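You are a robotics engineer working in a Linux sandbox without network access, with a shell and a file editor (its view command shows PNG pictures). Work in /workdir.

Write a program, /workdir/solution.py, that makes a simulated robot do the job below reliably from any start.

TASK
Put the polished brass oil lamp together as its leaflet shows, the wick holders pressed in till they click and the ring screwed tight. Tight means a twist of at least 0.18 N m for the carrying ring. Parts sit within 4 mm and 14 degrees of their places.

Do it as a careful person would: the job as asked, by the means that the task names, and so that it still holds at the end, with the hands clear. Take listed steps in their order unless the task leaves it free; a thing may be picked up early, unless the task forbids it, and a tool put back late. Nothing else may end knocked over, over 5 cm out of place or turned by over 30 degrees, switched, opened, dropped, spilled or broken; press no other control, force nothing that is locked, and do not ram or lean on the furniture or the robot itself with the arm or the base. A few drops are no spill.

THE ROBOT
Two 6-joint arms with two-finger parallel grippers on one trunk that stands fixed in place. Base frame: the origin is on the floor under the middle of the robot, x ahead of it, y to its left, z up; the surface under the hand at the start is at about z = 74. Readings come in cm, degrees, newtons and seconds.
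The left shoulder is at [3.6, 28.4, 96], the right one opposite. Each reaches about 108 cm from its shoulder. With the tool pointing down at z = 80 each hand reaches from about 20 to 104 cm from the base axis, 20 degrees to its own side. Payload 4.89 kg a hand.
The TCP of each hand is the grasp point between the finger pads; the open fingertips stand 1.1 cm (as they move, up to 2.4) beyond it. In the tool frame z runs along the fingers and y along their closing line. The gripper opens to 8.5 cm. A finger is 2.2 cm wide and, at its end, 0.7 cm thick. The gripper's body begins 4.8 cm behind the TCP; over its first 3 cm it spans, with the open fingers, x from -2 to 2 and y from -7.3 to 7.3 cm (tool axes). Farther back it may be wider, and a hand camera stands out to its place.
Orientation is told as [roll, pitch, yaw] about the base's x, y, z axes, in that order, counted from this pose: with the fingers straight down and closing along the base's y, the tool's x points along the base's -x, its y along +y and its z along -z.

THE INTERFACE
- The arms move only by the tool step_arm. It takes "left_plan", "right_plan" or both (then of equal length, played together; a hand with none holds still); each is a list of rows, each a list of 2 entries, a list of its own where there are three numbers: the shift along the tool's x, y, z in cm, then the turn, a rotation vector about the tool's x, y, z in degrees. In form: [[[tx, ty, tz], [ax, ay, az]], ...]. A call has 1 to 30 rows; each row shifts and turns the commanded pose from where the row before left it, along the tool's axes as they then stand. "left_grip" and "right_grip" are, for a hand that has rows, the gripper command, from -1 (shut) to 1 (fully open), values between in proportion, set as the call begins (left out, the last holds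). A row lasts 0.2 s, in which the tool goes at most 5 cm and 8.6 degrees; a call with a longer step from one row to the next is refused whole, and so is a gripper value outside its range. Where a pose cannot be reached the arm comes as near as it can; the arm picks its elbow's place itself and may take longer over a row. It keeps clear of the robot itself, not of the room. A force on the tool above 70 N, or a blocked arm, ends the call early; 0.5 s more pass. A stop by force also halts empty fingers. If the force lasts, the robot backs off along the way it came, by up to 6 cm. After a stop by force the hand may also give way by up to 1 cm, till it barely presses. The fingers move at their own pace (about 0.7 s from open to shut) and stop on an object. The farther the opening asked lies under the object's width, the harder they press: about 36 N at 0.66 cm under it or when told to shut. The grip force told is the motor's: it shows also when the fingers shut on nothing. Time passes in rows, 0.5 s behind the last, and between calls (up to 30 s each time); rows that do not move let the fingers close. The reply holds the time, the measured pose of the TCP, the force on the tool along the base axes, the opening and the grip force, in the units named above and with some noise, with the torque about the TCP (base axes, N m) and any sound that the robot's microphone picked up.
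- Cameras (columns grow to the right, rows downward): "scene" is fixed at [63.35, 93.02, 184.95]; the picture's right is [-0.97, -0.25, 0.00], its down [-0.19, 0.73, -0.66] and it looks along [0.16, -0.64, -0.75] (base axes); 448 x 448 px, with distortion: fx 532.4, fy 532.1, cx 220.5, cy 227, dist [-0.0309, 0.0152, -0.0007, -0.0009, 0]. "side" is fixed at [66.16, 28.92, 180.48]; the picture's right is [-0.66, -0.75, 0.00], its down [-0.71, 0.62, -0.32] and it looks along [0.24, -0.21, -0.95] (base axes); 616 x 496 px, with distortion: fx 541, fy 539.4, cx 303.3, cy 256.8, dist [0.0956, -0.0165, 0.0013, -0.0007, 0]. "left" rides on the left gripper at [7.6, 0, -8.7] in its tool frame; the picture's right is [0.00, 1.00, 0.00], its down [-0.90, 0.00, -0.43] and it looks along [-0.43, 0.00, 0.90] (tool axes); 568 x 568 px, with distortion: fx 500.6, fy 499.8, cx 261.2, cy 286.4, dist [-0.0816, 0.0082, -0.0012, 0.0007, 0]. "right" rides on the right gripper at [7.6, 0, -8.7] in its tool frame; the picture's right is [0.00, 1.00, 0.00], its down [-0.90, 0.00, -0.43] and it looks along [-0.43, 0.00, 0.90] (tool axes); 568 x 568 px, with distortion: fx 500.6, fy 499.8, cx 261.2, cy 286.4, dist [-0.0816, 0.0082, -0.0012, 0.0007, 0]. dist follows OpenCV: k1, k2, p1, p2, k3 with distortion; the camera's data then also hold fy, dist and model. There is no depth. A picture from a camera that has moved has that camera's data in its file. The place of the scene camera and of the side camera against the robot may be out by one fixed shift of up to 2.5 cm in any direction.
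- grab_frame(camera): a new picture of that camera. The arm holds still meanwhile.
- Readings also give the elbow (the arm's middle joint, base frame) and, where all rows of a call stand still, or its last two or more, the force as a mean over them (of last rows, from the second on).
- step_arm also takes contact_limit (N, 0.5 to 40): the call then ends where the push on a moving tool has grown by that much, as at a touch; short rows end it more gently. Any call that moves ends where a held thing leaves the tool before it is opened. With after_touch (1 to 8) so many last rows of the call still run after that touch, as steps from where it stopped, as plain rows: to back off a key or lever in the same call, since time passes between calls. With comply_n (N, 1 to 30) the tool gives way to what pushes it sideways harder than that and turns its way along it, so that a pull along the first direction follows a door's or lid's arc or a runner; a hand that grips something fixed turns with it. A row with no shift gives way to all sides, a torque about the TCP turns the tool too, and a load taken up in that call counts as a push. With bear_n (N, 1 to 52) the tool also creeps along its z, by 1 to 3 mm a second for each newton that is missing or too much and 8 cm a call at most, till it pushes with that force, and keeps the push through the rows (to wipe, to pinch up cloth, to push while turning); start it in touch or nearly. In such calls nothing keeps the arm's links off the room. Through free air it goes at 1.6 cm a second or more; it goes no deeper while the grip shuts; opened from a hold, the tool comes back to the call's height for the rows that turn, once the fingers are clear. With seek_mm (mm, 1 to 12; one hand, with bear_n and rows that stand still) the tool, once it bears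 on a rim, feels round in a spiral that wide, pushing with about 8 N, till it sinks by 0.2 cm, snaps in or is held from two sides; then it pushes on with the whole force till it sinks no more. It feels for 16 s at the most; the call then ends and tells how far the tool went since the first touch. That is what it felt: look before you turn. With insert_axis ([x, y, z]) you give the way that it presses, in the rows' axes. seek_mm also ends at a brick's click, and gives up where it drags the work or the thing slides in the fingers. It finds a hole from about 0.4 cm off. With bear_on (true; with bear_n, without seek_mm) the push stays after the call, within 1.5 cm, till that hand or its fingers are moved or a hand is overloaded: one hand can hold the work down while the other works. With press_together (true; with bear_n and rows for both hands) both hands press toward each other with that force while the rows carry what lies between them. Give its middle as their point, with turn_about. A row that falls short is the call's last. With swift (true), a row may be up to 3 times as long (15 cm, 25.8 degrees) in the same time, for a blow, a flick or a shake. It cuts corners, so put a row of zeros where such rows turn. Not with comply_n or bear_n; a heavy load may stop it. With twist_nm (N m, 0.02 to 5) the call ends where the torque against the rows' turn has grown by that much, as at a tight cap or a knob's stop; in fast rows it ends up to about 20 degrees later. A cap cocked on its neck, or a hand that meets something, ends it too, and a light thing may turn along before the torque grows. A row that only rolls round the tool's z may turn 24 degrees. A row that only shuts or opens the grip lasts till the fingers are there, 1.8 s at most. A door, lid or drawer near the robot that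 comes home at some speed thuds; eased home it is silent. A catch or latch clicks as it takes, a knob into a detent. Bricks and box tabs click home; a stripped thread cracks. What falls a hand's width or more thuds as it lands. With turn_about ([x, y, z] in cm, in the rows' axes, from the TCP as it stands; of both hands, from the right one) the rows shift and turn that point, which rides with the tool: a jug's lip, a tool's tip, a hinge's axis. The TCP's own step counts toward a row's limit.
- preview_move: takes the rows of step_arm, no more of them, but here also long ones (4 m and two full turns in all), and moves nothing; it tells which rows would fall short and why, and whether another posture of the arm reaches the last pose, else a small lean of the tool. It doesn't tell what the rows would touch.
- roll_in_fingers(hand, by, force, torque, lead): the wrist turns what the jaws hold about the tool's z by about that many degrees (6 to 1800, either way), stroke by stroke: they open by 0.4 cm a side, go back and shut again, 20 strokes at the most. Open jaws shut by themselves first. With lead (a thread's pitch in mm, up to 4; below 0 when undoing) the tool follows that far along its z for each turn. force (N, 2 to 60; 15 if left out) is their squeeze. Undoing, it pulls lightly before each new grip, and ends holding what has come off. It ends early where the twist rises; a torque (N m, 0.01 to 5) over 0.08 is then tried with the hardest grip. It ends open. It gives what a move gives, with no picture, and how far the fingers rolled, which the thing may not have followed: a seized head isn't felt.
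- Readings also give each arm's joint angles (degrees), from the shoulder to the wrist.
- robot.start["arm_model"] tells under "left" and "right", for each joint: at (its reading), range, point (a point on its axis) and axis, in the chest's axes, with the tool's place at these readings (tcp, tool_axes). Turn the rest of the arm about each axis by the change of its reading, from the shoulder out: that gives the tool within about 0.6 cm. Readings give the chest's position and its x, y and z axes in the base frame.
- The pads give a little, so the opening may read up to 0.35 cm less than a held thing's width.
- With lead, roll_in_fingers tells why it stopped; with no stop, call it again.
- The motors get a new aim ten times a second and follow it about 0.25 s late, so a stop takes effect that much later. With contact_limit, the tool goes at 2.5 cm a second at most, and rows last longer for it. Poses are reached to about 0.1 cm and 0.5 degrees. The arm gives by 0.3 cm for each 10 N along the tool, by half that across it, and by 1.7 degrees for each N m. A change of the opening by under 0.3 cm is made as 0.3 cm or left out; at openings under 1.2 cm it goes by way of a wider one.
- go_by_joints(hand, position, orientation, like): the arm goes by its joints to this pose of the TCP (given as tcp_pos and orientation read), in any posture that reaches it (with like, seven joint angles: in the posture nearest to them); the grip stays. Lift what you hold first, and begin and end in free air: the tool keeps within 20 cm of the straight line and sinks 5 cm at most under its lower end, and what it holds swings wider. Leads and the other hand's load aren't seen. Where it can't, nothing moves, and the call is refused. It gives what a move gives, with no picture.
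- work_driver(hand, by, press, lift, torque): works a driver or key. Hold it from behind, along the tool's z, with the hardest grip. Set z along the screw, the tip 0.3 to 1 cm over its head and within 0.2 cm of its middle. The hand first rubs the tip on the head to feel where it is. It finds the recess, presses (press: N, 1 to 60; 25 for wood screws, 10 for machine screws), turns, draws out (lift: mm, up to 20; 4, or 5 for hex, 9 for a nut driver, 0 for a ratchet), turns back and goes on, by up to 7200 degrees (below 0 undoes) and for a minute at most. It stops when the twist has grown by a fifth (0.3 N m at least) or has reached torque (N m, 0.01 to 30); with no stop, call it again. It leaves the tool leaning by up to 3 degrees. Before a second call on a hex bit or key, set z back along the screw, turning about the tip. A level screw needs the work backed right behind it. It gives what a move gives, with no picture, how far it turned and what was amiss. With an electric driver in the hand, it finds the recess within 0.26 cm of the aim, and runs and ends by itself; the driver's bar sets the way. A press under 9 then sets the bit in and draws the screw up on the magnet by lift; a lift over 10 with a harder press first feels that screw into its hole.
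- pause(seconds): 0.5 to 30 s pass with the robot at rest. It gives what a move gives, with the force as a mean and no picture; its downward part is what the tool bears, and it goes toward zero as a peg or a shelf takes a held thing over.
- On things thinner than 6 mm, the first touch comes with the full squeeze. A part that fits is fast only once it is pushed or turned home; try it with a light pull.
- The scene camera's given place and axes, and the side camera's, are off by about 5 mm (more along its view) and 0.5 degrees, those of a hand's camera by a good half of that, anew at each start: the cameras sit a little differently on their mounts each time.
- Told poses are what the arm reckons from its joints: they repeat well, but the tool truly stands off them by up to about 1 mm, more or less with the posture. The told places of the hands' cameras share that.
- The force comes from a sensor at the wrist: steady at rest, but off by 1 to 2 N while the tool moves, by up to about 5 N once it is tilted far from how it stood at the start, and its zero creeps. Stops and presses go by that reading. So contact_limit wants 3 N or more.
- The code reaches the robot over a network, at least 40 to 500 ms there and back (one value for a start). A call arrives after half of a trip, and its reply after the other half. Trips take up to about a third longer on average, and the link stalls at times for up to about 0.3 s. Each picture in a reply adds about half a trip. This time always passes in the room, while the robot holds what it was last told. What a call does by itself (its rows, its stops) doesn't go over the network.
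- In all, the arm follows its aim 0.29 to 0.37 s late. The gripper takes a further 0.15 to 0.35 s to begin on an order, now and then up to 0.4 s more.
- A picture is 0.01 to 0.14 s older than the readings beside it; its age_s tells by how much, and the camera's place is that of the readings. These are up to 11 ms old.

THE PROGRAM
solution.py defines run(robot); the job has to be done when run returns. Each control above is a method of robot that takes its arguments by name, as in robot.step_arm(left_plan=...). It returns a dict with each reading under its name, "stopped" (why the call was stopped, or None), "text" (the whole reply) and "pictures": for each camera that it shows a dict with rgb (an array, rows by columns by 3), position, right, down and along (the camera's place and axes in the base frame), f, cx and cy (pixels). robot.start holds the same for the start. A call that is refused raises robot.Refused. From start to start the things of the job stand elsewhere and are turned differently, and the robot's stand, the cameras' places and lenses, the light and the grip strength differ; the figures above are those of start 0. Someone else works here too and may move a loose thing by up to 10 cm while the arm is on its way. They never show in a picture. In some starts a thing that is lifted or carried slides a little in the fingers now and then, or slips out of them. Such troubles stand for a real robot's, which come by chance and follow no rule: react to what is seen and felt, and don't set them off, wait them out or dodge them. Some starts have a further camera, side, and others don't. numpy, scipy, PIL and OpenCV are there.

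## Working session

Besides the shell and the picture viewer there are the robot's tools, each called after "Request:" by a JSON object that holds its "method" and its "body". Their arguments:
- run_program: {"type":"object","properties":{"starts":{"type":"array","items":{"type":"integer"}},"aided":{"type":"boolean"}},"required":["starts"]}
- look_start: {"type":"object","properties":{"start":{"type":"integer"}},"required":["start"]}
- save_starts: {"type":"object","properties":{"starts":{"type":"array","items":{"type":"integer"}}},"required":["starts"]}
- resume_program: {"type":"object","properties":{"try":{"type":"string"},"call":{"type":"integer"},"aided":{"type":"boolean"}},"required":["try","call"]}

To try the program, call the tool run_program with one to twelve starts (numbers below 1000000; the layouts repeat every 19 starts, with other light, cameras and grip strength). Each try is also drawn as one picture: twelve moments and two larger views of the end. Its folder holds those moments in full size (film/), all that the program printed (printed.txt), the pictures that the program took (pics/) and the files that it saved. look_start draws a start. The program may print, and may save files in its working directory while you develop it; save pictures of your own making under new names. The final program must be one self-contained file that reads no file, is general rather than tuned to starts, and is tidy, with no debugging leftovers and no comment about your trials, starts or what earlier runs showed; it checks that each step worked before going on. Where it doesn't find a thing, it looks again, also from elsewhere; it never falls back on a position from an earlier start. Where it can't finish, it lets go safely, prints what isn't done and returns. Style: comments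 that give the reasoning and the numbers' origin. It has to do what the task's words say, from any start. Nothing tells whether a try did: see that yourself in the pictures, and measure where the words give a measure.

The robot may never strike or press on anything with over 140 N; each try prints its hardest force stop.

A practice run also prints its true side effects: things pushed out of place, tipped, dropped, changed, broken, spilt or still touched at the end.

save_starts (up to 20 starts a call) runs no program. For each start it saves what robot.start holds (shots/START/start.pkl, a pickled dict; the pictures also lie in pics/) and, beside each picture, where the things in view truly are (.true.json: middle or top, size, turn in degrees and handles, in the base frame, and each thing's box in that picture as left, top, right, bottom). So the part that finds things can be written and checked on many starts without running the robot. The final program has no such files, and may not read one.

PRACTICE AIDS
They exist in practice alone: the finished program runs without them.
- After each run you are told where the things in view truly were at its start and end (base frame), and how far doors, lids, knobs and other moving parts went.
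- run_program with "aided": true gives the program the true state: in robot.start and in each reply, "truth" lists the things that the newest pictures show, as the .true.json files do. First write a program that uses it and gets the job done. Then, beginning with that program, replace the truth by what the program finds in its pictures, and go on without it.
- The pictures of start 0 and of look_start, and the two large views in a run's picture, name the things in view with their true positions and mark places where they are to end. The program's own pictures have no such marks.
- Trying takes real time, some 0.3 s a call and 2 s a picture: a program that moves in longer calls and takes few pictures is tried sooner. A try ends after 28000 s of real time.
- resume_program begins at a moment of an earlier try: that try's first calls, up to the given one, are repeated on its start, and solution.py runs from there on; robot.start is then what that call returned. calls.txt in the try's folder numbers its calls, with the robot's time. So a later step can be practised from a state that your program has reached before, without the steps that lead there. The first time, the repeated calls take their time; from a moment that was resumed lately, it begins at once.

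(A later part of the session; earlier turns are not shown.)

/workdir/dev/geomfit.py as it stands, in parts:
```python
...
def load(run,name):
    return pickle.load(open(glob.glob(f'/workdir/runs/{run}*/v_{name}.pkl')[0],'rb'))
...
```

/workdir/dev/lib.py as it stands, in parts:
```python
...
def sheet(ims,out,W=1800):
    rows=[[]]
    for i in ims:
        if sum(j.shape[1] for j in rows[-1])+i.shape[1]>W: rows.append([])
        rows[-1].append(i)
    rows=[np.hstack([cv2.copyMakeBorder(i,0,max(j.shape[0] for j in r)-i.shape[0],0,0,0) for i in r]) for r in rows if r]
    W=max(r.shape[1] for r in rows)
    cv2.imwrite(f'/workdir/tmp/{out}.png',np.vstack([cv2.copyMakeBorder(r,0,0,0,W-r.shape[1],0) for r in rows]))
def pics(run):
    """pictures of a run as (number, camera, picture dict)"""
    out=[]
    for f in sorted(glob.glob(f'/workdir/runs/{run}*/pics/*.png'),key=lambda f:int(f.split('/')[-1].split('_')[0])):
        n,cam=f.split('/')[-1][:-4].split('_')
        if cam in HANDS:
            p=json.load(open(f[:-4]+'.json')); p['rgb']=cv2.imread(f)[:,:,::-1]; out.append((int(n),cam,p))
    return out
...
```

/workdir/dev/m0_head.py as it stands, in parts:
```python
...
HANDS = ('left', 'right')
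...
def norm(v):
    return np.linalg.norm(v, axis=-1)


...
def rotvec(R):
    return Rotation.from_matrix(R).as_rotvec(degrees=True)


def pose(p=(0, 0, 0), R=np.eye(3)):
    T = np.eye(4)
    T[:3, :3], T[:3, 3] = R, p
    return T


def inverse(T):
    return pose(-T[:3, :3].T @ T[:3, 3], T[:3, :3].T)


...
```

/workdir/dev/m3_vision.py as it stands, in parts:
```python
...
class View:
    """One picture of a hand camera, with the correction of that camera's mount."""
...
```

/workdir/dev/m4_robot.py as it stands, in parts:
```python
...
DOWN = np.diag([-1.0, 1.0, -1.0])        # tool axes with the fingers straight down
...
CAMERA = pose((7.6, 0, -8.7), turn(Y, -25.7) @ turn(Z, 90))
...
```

View /workdir/tmp/a.png

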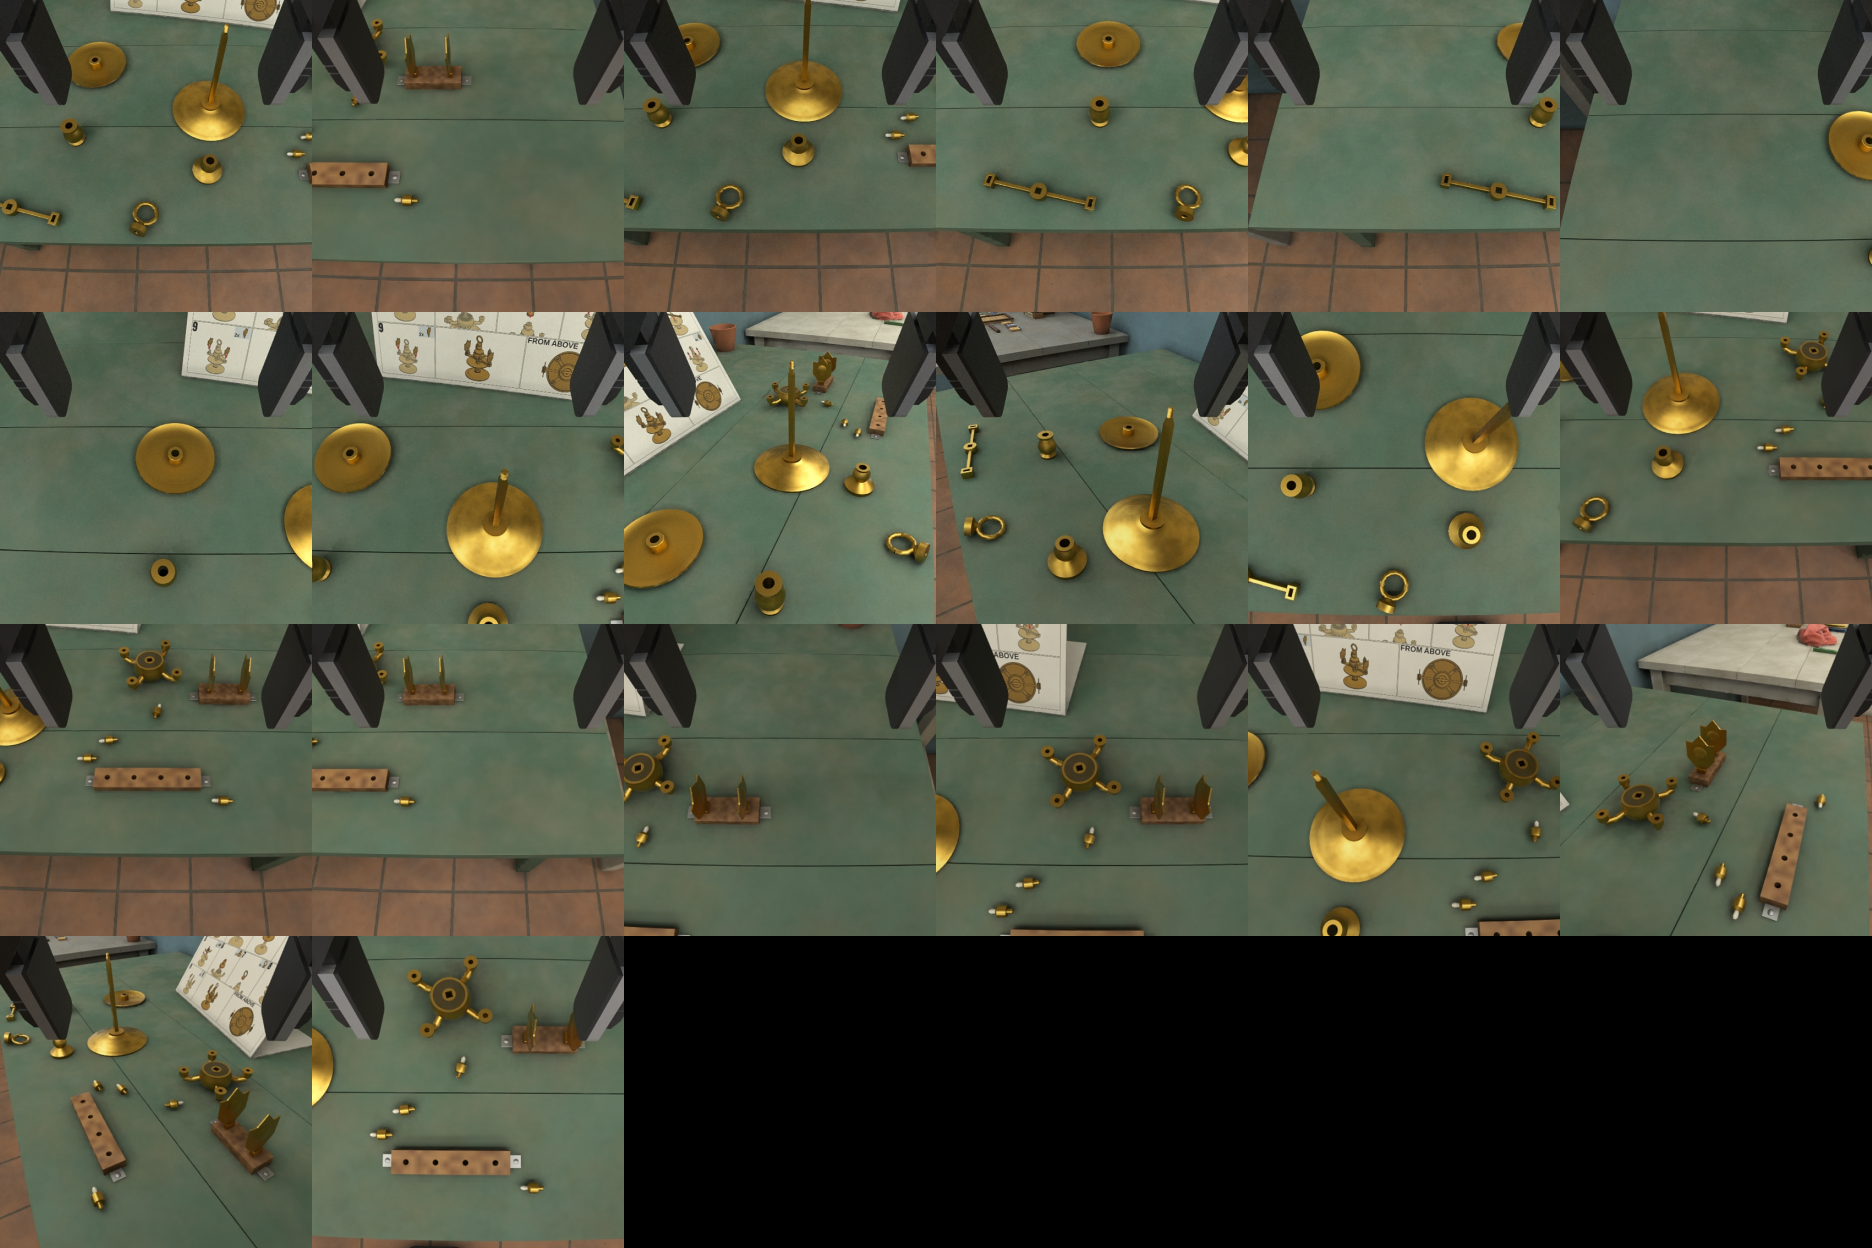

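```bash
cd /workdir/dev; cat > /tmp/v.py <<'E'
exec(open('/workdir/dev/lib.py').read())
for s in range(0,19):
    st=pickle.load(open(f'/workdir/shots/{s}/start.pkl','rb'))
    o=[]
    for h in HANDS:
        R = Rotation.from_euler('xyz', st[h + '_orientation'], degrees=True).as_matrix()
        T=pose(st[h+'_tcp_pos'],R@DOWN); v=View(st['pictures'][h],np.eye(4))
        D=inverse(CAMERA)@inverse(T)@v.told
        o+= [D[:3,3],rotvec(D[:3,:3]),v.f.round(0),v.size,np.median(v.rgb.reshape(-1,3),0)]
    print(s,*o)
print(st.keys()); print(st['pictures']['left'].keys())
ims=[]
for s in range(12):
    P=pics(f'007_start{s}/../007_start{s}/')
    for i in (8,18):
        v=View(P[i][2],np.eye(4))
        r=np.clip((v.yellow/(v.light+8)+.3)*200,0,255).astype(np.uint8)
        im=cv2.cvtColor(r,cv2.COLOR_GRAY2BGR); im[(v.yellow>.2*v.light+2)&(v.yellow<.5*v.light+2),0]=0; im[(v.yellow>.5*v.light+2),:2]//=2
        ims.append(cv2.resize(im[::-1,::-1],(310,310),interpolation=cv2.INTER_AREA))
sheet(ims,'a',1900)
E
python3 /tmp/v.py
```

```text
0 [-0.05 -0.05 -0.07] [ 0.18  0.04 -0.  ] [501. 500.] [568. 568.] [ 95. 103.  82.] [-0.01 -0.07  0.11] [ 0.18  0.05 -0.01] [501. 500.] [568. 568.] [ 91. 102.  82.]
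1 [ 0.05 -0.02 -0.01] [ 0.15 -0.14 -0.02] [501. 500.] [568. 568.] [ 93. 100.  78.] [ 0.02 -0.08  0.08] [ 0.16 -0.09 -0.08] [501. 500.] [568. 568.] [92. 99. 77.]
2 [-0. -0. -0.] [ 0.26  0.02 -0.05] [501. 500.] [568. 568.] [79. 88. 70.] [-0.01 -0.07  0.1 ] [ 0.21  0.02 -0.01] [501. 500.] [568. 568.] [ 93. 102.  81.]
3 [ 0.05 -0.01  0.  ] [ 0.22 -0.1   0.02] [501. 500.] [568. 568.] [ 91. 100.  79.] [ 0.   -0.11  0.06] [ 0.19 -0.09 -0.02] [501. 500.] [568. 568.] [ 91. 100.  79.]
4 [-0.03 -0.05 -0.05] [ 0.23 -0.03 -0.08] [501. 500.] [568. 568.] [91. 96. 71.] [ 0.02 -0.07  0.1 ] [ 0.26 -0.09 -0.07] [501. 500.] [568. 568.] [ 90. 102.  79.]
5 [ 0.04 -0.01 -0.02] [ 0.22 -0.08  0.02] [501. 500.] [568. 568.] [88. 96. 76.] [ 0.   -0.1   0.12] [ 0.27 -0.03 -0.05] [501. 500.] [568. 568.] [86. 91. 70.]
6 [-0.05  0.01 -0.02] [0.27 0.03 0.06] [501. 500.] [568. 568.] [ 96. 103.  79.] [-0.   -0.08  0.12] [0.21 0.01 0.03] [501. 500.] [568. 568.] [86. 88. 69.]
7 [ 0.05  0.02 -0.04] [ 0.29 -0.03  0.1 ] [501. 500.] [568. 568.] [76. 93. 79.] [ 0.02 -0.08  0.1 ] [ 0.28 -0.06  0.  ] [501. 500.] [568. 568.] [ 98. 106.  85.]
8 [-0.01 -0.01  0.  ] [0.23 0.06 0.07] [501. 500.] [568. 568.] [96. 97. 76.] [-0.   -0.08  0.08] [0.2  0.07 0.03] [501. 500.] [568. 568.] [83. 94. 76.]
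9 [ 0.03  0.04 -0.  ] [ 0.3  -0.07 -0.01] [501. 500.] [568. 568.] [89. 90. 68.] [ 0.02 -0.09  0.08] [ 0.29 -0.04  0.  ] [501. 500.] [568. 568.] [82. 88. 69.]
10 [ 0.02 -0.07 -0.03] [ 0.14  0.05 -0.04] [501. 500.] [568. 568.] [87. 93. 71.] [-0.01 -0.08  0.1 ] [ 0.14  0.04 -0.05] [501. 500.] [568. 568.] [86. 89. 67.]
11 [ 0.04  0.04 -0.01] [ 0.23 -0.06 -0.04] [501. 500.] [568. 568.] [89. 90. 67.] [ 0.01 -0.07  0.07] [ 0.3  -0.09 -0.02] [501. 500.] [568. 568.] [93. 94. 71.]
12 [ 0.06  0.03 -0.  ] [ 0.15 -0.08 -0.04] [501. 500.] [568. 568.] [89. 92. 70.] [ 0.01 -0.11  0.11] [ 0.12 -0.07 -0.03] [501. 500.] [568. 568.] [88. 96. 77.]
13 [ 0.01  0.01 -0.04] [ 0.14  0.02 -0.01] [501. 500.] [568. 568.] [86. 94. 73.] [ 0.   -0.09  0.05] [0.2  0.05 0.02] [501. 500.] [568. 568.] [85. 92. 72.]
14 [ 0.   -0.06 -0.01] [ 0.2  -0.09  0.01] [501. 500.] [568. 568.] [102. 103.  81.] [-0.   -0.06  0.1 ] [ 0.24 -0.08 -0.04] [501. 500.] [568. 568.] [79. 86. 67.]
15 [0.04 0.04 0.01] [ 0.17 -0.   -0.04] [501. 500.] [568. 568.] [80. 86. 65.] [ 0.01 -0.09  0.09] [ 0.13 -0.1   0.01] [501. 500.] [568. 568.] [94. 94. 70.]
16 [0.05 0.   0.01] [ 0.21 -0.04  0.04] [501. 500.] [568. 568.] [89. 96. 75.] [ 0.01 -0.08  0.08] [ 0.17 -0.01  0.02] [501. 500.] [568. 568.] [87. 98. 77.]
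17 [ 0.01 -0.   -0.01] [ 0.25 -0.11 -0.06] [501. 500.] [568. 568.] [75. 76. 56.] [ 0.02 -0.11  0.11] [ 0.19 -0.08 -0.13] [501. 500.] [568. 568.] [75. 84. 65.]
18 [ 0.04 -0.08 -0.05] [ 0.29 -0.02  0.  ] [501. 500.] [568. 568.] [91. 95. 72.] [ 0.03 -0.08  0.13] [ 0.25 -0.01 -0.05] [501. 500.] [568. 568.] [74. 85. 70.]
dict_keys(['stopped', 'text', 'time', 'left_tcp_pos', 'left_orientation', 'left_force', 'left_moment', 'left_opening', 'left_grasp_force', 'left_joint angles', 'left_elbow', 'right_tcp_pos', 'right_orientation', 'right_force', 'right_moment', 'right_opening', 'right_grasp_force', 'right_joint angles', 'right_elbow', 'chest position', 'chest axes', 'pictures', 'arm_model'])
dict_keys(['position', 'right', 'down', 'along', 'f', 'cx', 'cy', 'fy', 'dist', 'model', 'age_s', 'rgb'])Traceback (most recent call last):
  File "/tmp/v.py", line 16, in <module>
    v=View(P[i][2],np.eye(4))
           ~^^^
IndexError: list index out of range
```

View /workdir/tmp/a.png

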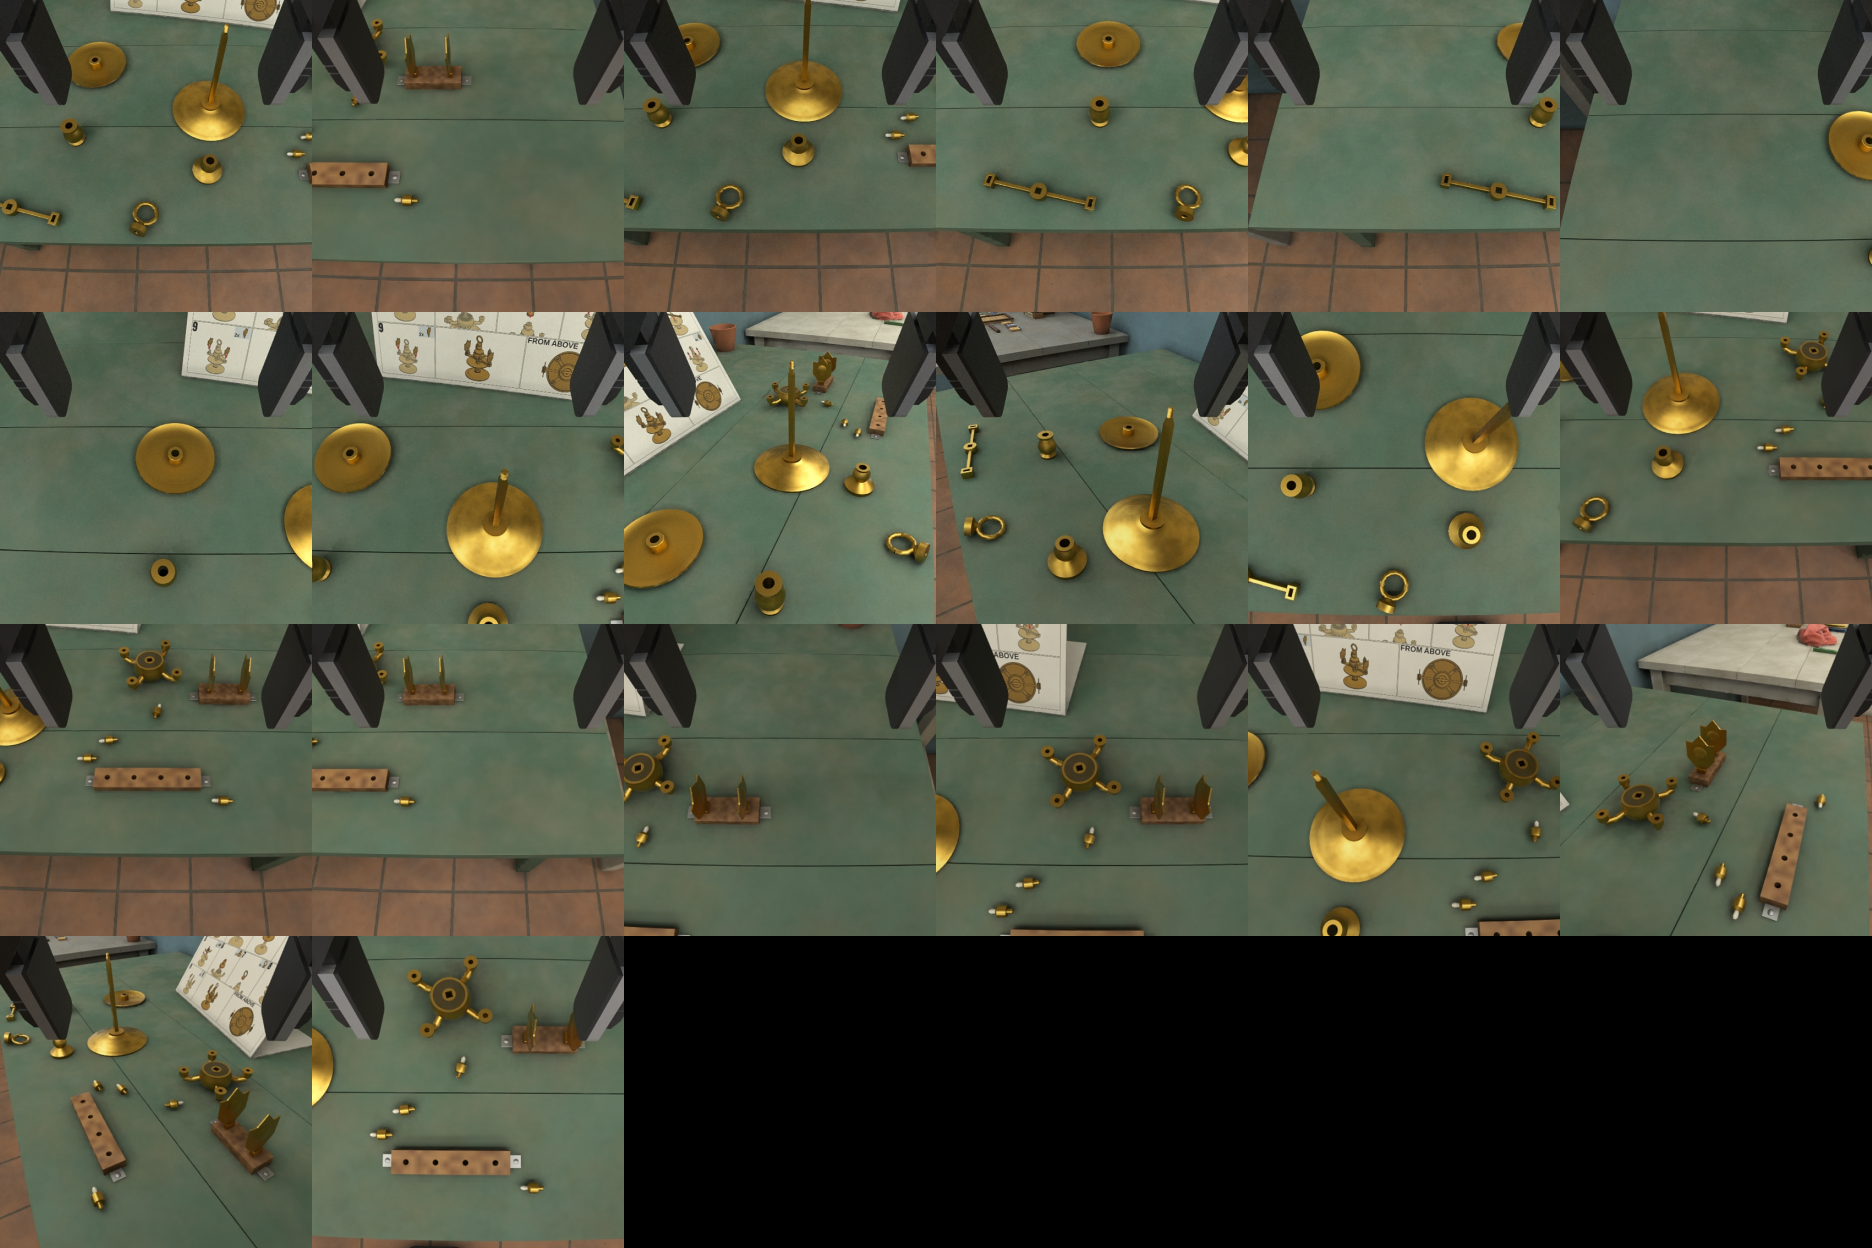

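```bash
cd /workdir/dev; sed -i "s#runs/{run}\*/pics#runs/{run}/pics#" lib.py; cat > /tmp/v.py <<'E'
exec(open('/workdir/dev/lib.py').read())
for f in sorted(glob.glob('/workdir/runs/00[45]*/v_*.pkl')):
    d=pickle.load(open(f,'rb'))
    if 'first' not in globals(): first=1; print(d.keys())
    v=View(d['pic'],np.eye(4))
    for k in d:
        if k!='pic' and 'first2' not in globals(): print(k,str(d[k])[:300])
    first2=1
ims=[]
for s in range(12):
    P=pics(f'007_start{s}')
    for i in (8,18):
        v=View(P[i][2],np.eye(4))
        r=np.clip((v.yellow/(v.light+8)+.3)*200,0,255).astype(np.uint8)
        im=cv2.cvtColor(r,cv2.COLOR_GRAY2BGR); im[(v.yellow>.2*v.light+2)&(v.yellow<.5*v.light+2),0]=0; im[(v.yellow>.5*v.light+2),:2]//=2
        ims.append(cv2.resize(im[::-1,::-1],(310,310),interpolation=cv2.INTER_AREA))
sheet(ims,'a',1900)
E
python3 /tmp/v.py; head -c 1500 /workdir/runs/007_start3/calls.txt; cat /workdir/runs/007_start3/pics/003_left.json
```

```text
dict_keys(['pic', 'read', 'last'])
read {'stopped': None, 'text': 'taken', 'taken': '', 'truth': [{'name': 'baluster', 'centre': [75.8, 8.1, 76.3], 'size': [3.5, 3.5, 4.6], 'yaw': -89.0, 'tilt': 0, 'foot_top_z': [74.0, 78.6]}, {'name': 'drip pan', 'centre': [87.3, 26.9, 74.9], 'size': [12.4, 12.4, 1.8], 'yaw': 92.0, 'tilt': 0, 'foot_top_z
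last {'stopped': None, 'text': "time: 27.8\nleft_tcp_pos: [75.46, 8.1, 82.88]\nleft_orientation: [0.1, -4.1, -0.1]\nleft_force: [-0.5, -0.3, -0.2]\nleft_moment: [0.02, -0.09, 0.03]\nleft_opening: 8.53\nleft_grasp_force: 0.1\nleft_joint angles: [16.4, 45.8, 0.0, 73.7, 123.4, 91.2, 16.2]\nleft_elbow: [35.0
1 2.5 s step_arm
2 3.8 s step_arm
3 3.9 s grab_frame
4 6.1 s step_arm
5 6.2 s grab_frame
6 8.4 s step_arm
7 8.5 s grab_frame
8 10.8 s step_arm
9 10.9 s grab_frame
10 13.1 s step_arm
11 13.2 s grab_frame
12 16.3 s step_arm
13 16.4 s grab_frame
14 19.4 s step_arm
15 19.5 s grab_frame
16 24.3 s step_arm
17 24.4 s grab_frame
18 27.6 s step_arm
19 27.6 s grab_frame
20 32.7 s step_arm
21 37.7 s step_arm
22 37.8 s grab_frame
23 39.8 s step_arm
24 39.9 s grab_frame
25 41.9 s step_arm
26 42.0 s grab_frame
27 44.3 s step_arm
28 44.4 s grab_frame
29 46.6 s step_arm
30 46.6 s grab_frame
31 48.6 s step_arm
32 48.7 s grab_frame
33 51.8 s step_arm
34 51.9 s grab_frame
35 56.9 s step_arm
36 57.0 s grab_frame
37 60.0 s step_arm
38 60.1 s grab_frame
{"position": [50.38, 11.99, 112.68], "right": [0.0009, 1.0, -0.0002], "down": [0.9027, -0.0007, 0.4303], "along": [0.4303, -0.0006, -0.9027], "f": 500.6, "cx": 261.2, "cy": 286.4, "fy": 499.8, "dist": [-0.0816, 0.0082, -0.0012, 0.0007, 0], "model": "radial", "age_s": 0.053}
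```

View /workdir/tmp/a.png

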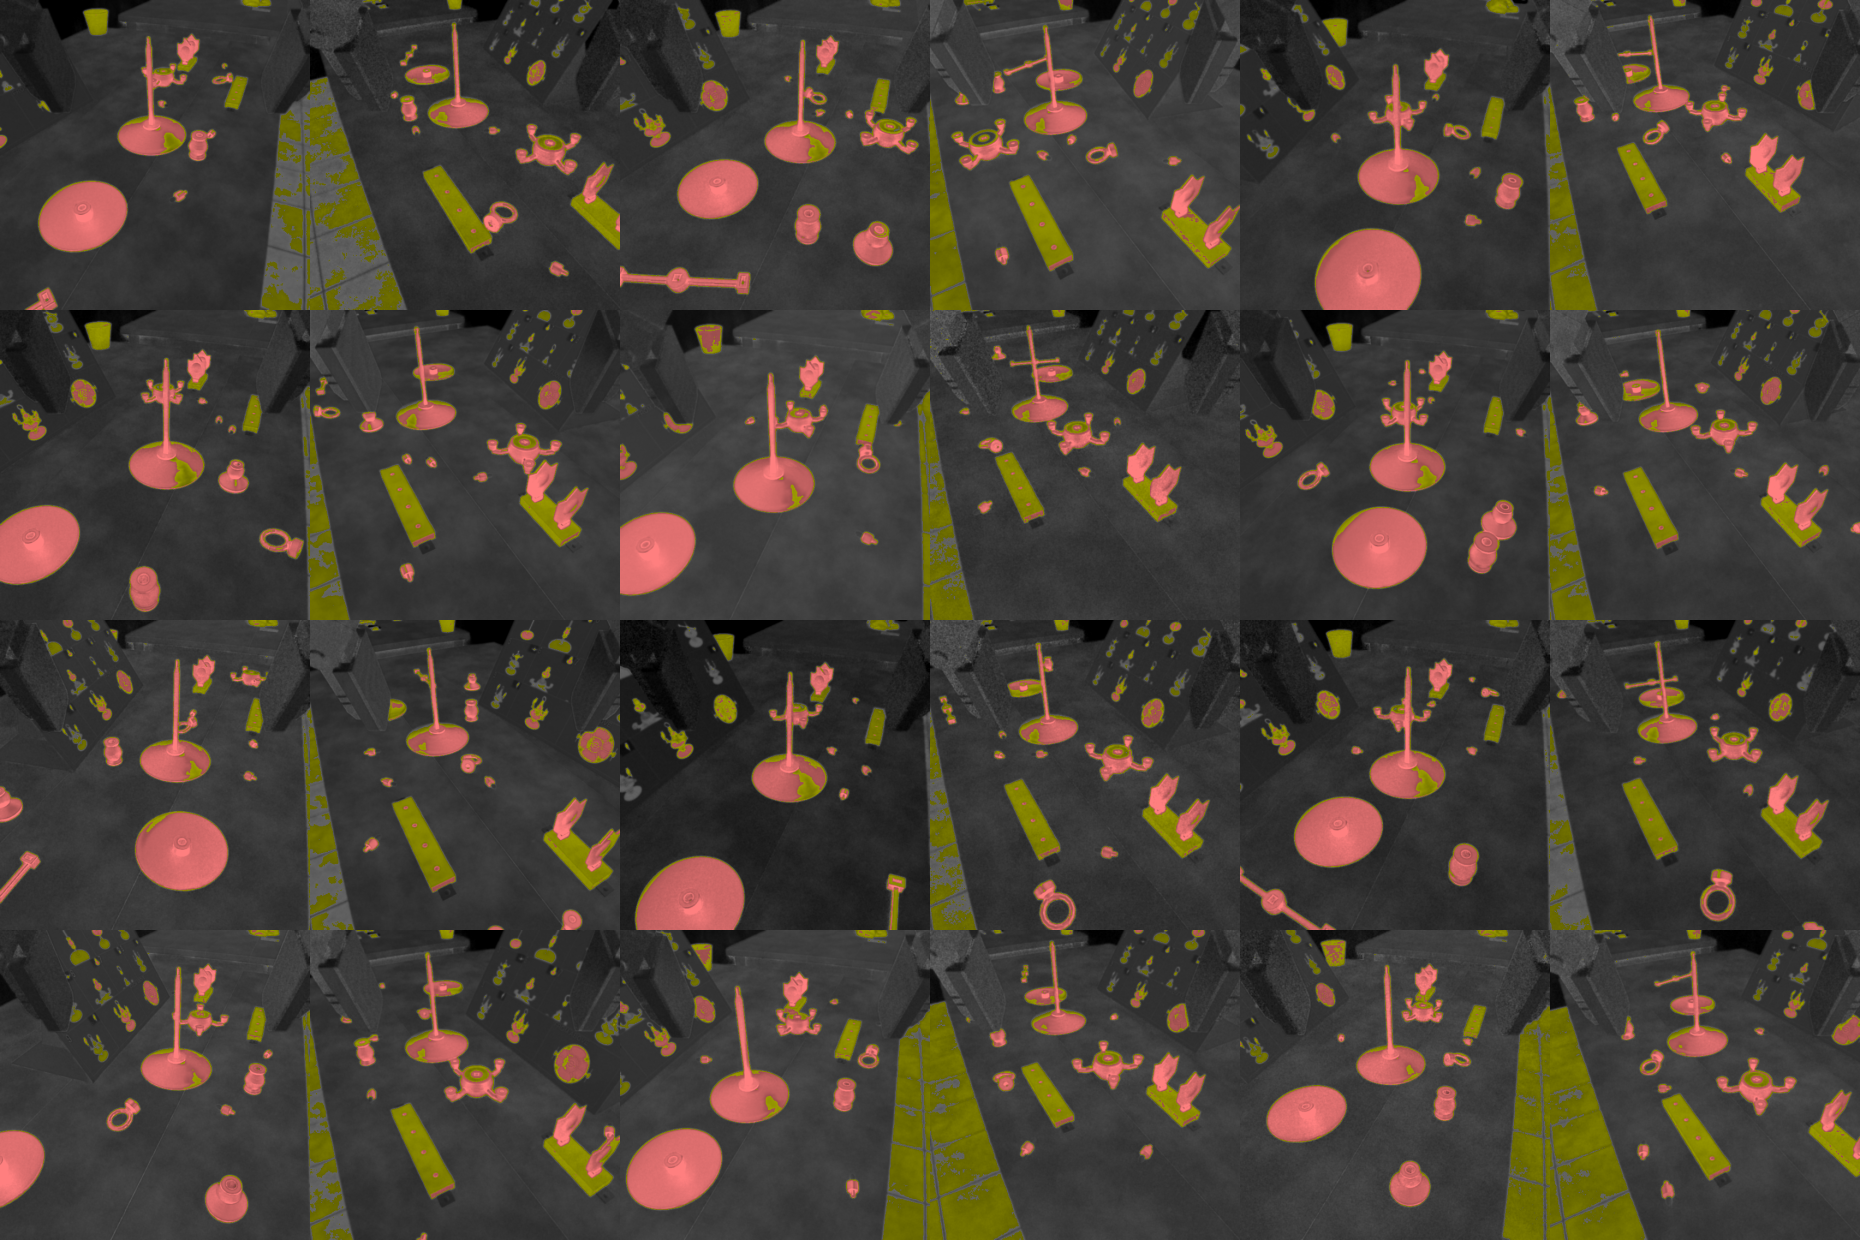

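```bash
cd /workdir/dev; cat > /tmp/v.py <<'E'
exec(open('/workdir/dev/lib.py').read())
for f in sorted(glob.glob('/workdir/runs/00[45]*/v_*.pkl')):
    d=pickle.load(open(f,'rb'))
    v=View(d['pic'],np.eye(4)); st=d['last']
    for h in HANDS:
        R = Rotation.from_euler('xyz', st[h + '_orientation'], degrees=True).as_matrix()
        T=pose(st[h+'_tcp_pos'],R@DOWN)
        D=inverse(CAMERA)@inverse(T)@v.told
        if norm(D[:3,3])<2: print(f[-16:],h,D[:3,3],rotvec(D[:3,:3]),st[h+'_orientation'],st[h+'_tcp_pos'],d['pic']['position'])
print(d['read'].keys())
E
python3 /tmp/v.py
```

```text
start0/v_bal.pkl left [-0.02 -0.06 -0.03] [ 0.08  0.02 -0.01] [0.1, -4.1, -0.1] [75.46, 8.1, 82.88] [67.19  8.08 91.01]
t0/v_bracket.pkl left [-0.03 -0.04 -0.02] [0.17 0.13 0.02] [0.3, -4.4, -30.0] [86.65, 46.08, 84.03] [79.43 50.16 92.12]
tart0/v_font.pkl right [-0.01 -0.09  0.11] [0.02 0.1  0.01] [-0.1, -9.0, 20.0] [89.75, -18.53, 84.72] [ 81.41 -21.56  91.98]
art0/v_leaf0.pkl left [-0.04 -0.07 -0.01] [0.14 0.08 0.03] [0.0, -29.4, -12.0] [103.0, 33.8, 88.93] [92.29 36.04 92.73]
art0/v_leaf1.pkl left [-0.1  -0.04 -0.02] [ 0.16  0.03 -0.01] [0.1, -29.5, -12.0] [104.64, 21.42, 86.13] [93.92 23.58 89.94]
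art0/v_leaf2.pkl left [-0.06  0.03 -0.04] [ 0.07  0.08 -0.01] [0.0, -29.4, -12.0] [102.82, 7.33, 86.5] [92.14  9.54 90.39]
art0/v_leaf3.pkl left [-0.06 -0.03 -0.01] [0.17 0.08 0.05] [-0.1, -30.8, -11.9] [103.07, 6.86, 87.45] [92.29  9.09 91.01]
art0/v_leaf4.pkl left [-0.08  0.01 -0.01] [0.08 0.09 0.03] [0.0, -39.2, -12.0] [107.43, 14.41, 92.49] [96.27 16.7  94.44]
art0/v_leaf5.pkl left [-0.01 -0.01  0.01] [0.22 0.09 0.04] [0.0, -39.4, -12.0] [107.55, 29.75, 93.43] [96.41 32.11 95.31]
art0/v_leaf6.pkl left [-0.04  0.01 -0.01] [0.2  0.14 0.04] [-0.3, -43.8, -11.9] [107.26, 13.22, 100.46] [ 95.99  15.6  101.49]
start0/v_lid.pkl left [-0.04  0.03 -0.04] [0.23 0.14 0.03] [-0.1, -19.3, -0.2] [75.52, 40.21, 82.37] [65.46 40.22 88.12]
start0/v_pan.pkl left [-0.03  0.01 -0.04] [0.16 0.1  0.06] [-0.1, -19.2, -0.1] [83.15, 26.92, 83.38] [73.09 26.92 89.13]
tart0/v_ring.pkl right [ 0.01 -0.12  0.14] [ 0.1   0.1  -0.03] [-0.1, -4.2, 20.0] [77.78, -24.26, 81.59] [ 70.02 -27.06  89.53]
tart0/v_rod1.pkl left [-0.03 -0.04 -0.04] [ 0.21 -0.04  0.04] [0.4, -29.4, 0.0] [83.06, 4.98, 97.76] [ 72.11   4.89 101.6 ]
tart0/v_rod2.pkl left [-0.08 -0.03 -0.01] [ 0.19  0.15 -0.02] [-0.1, -9.3, -20.2] [85.21, 5.36, 98.57] [ 76.8    8.39 105.92]
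art0/v_shade.pkl right [-0.   -0.15  0.1 ] [ 0.07  0.06 -0.  ] [0.0, -24.1, 49.9] [85.96, -36.84, 88.03] [ 79.19 -44.88  92.69]
tart0/v_wick.pkl left [-0.08  0.   -0.01] [ 0.21  0.14 -0.01] [0.0, -4.3, -30.0] [76.42, 18.82, 79.57] [69.25 22.87 87.69]
tart0/v_bal2.pkl left [-0.05 -0.   -0.01] [0.1  0.16 0.04] [0.4, -29.2, -35.2] [73.94, 9.41, 82.63] [64.98 15.59 86.52]
tart0/v_base.pkl left [-0.05 -0.02  0.  ] [ 0.1   0.07 -0.01] [0.2, -29.8, 0.0] [80.01, 5.02, 80.94] [69.08  4.94 84.69]
art0/v_base2.pkl left [-0.06 -0.09 -0.04] [ 0.15  0.13 -0.01] [0.1, -29.9, 0.0] [83.6, 5.07, 81.06] [72.59  4.99 84.76]
art0/v_font2.pkl right [ 0.01 -0.13  0.09] [0.06 0.05 0.01] [-0.1, -29.1, 30.0] [88.82, -19.49, 83.45] [ 79.39 -24.9   87.2 ]
/v_g_front15.pkl left [-0.05  0.01  0.04] [0.32 0.17 0.01] [0.0, -39.1, -90.1] [55.98, 9.56, 118.54] [ 55.95  20.9  120.49]
/v_g_front40.pkl left [-0.05  0.01  0.04] [0.32 0.16 0.02] [0.0, -39.1, -90.1] [55.98, 9.56, 118.54] [ 55.95  20.9  120.49]
/v_g_front85.pkl left [-0.05  0.01  0.04] [0.32 0.17 0.02] [0.0, -39.1, -90.1] [55.98, 9.56, 118.54] [ 55.95  20.9  120.49]
rt0/v_g_side.pkl left [-0.03 -0.03  0.05] [0.08 0.16 0.03] [0.0, -38.8, -90.1] [55.96, 9.56, 118.54] [ 55.95  20.9  120.51]
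0/v_g_side15.pkl left [-0.05  0.01  0.04] [0.32 0.17 0.01] [0.0, -39.1, -90.1] [55.98, 9.56, 118.54] [ 55.95  20.91 120.49]
tart0/v_lid2.pkl left [-0.    0.02 -0.04] [ 0.1  -0.05  0.  ] [0.2, -29.1, 19.9] [75.39, 39.42, 82.21] [65.16 35.68 86.15]
tart0/v_pan2.pkl left [-0.05 -0.08 -0.03] [ 0.08  0.13 -0.02] [0.0, -29.2, -0.1] [81.82, 26.85, 84.7] [70.87 26.82 88.54]
art0/v_ring2.pkl right [-0.   -0.08  0.1 ] [ 0.13  0.16 -0.04] [-0.1, -19.2, 22.9] [76.83, -24.72, 80.58] [ 67.59 -28.61  86.17]
art0/v_ring3.pkl right [-0.01 -0.09  0.07] [ 0.2  -0.05 -0.07] [-0.2, -0.5, 90.3] [78.01, -23.53, 80.7] [ 78.03 -31.25  89.23]
rt0/v_shade2.pkl right [-0.04 -0.11  0.09] [ 0.05 -0.09 -0.2 ] [0.2, -28.9, 79.9] [88.95, -40.22, 86.55] [ 87.12 -50.91  90.35]
rt0/v_shade3.pkl right [-0.01 -0.07  0.1 ] [ 0.21  0.15 -0.02] [-0.1, -24.5, 0.1] [85.23, -32.05, 87.1] [ 74.74 -32.06  91.75]
art0/v_wick2.pkl right [-0.01 -0.07  0.12] [ 0.13 -0.01 -0.03] [0.2, -0.2, 28.9] [80.37, -33.38, 78.98] [ 73.7  -37.11  87.51]
dict_keys(['stopped', 'text', 'taken', 'truth'])
```

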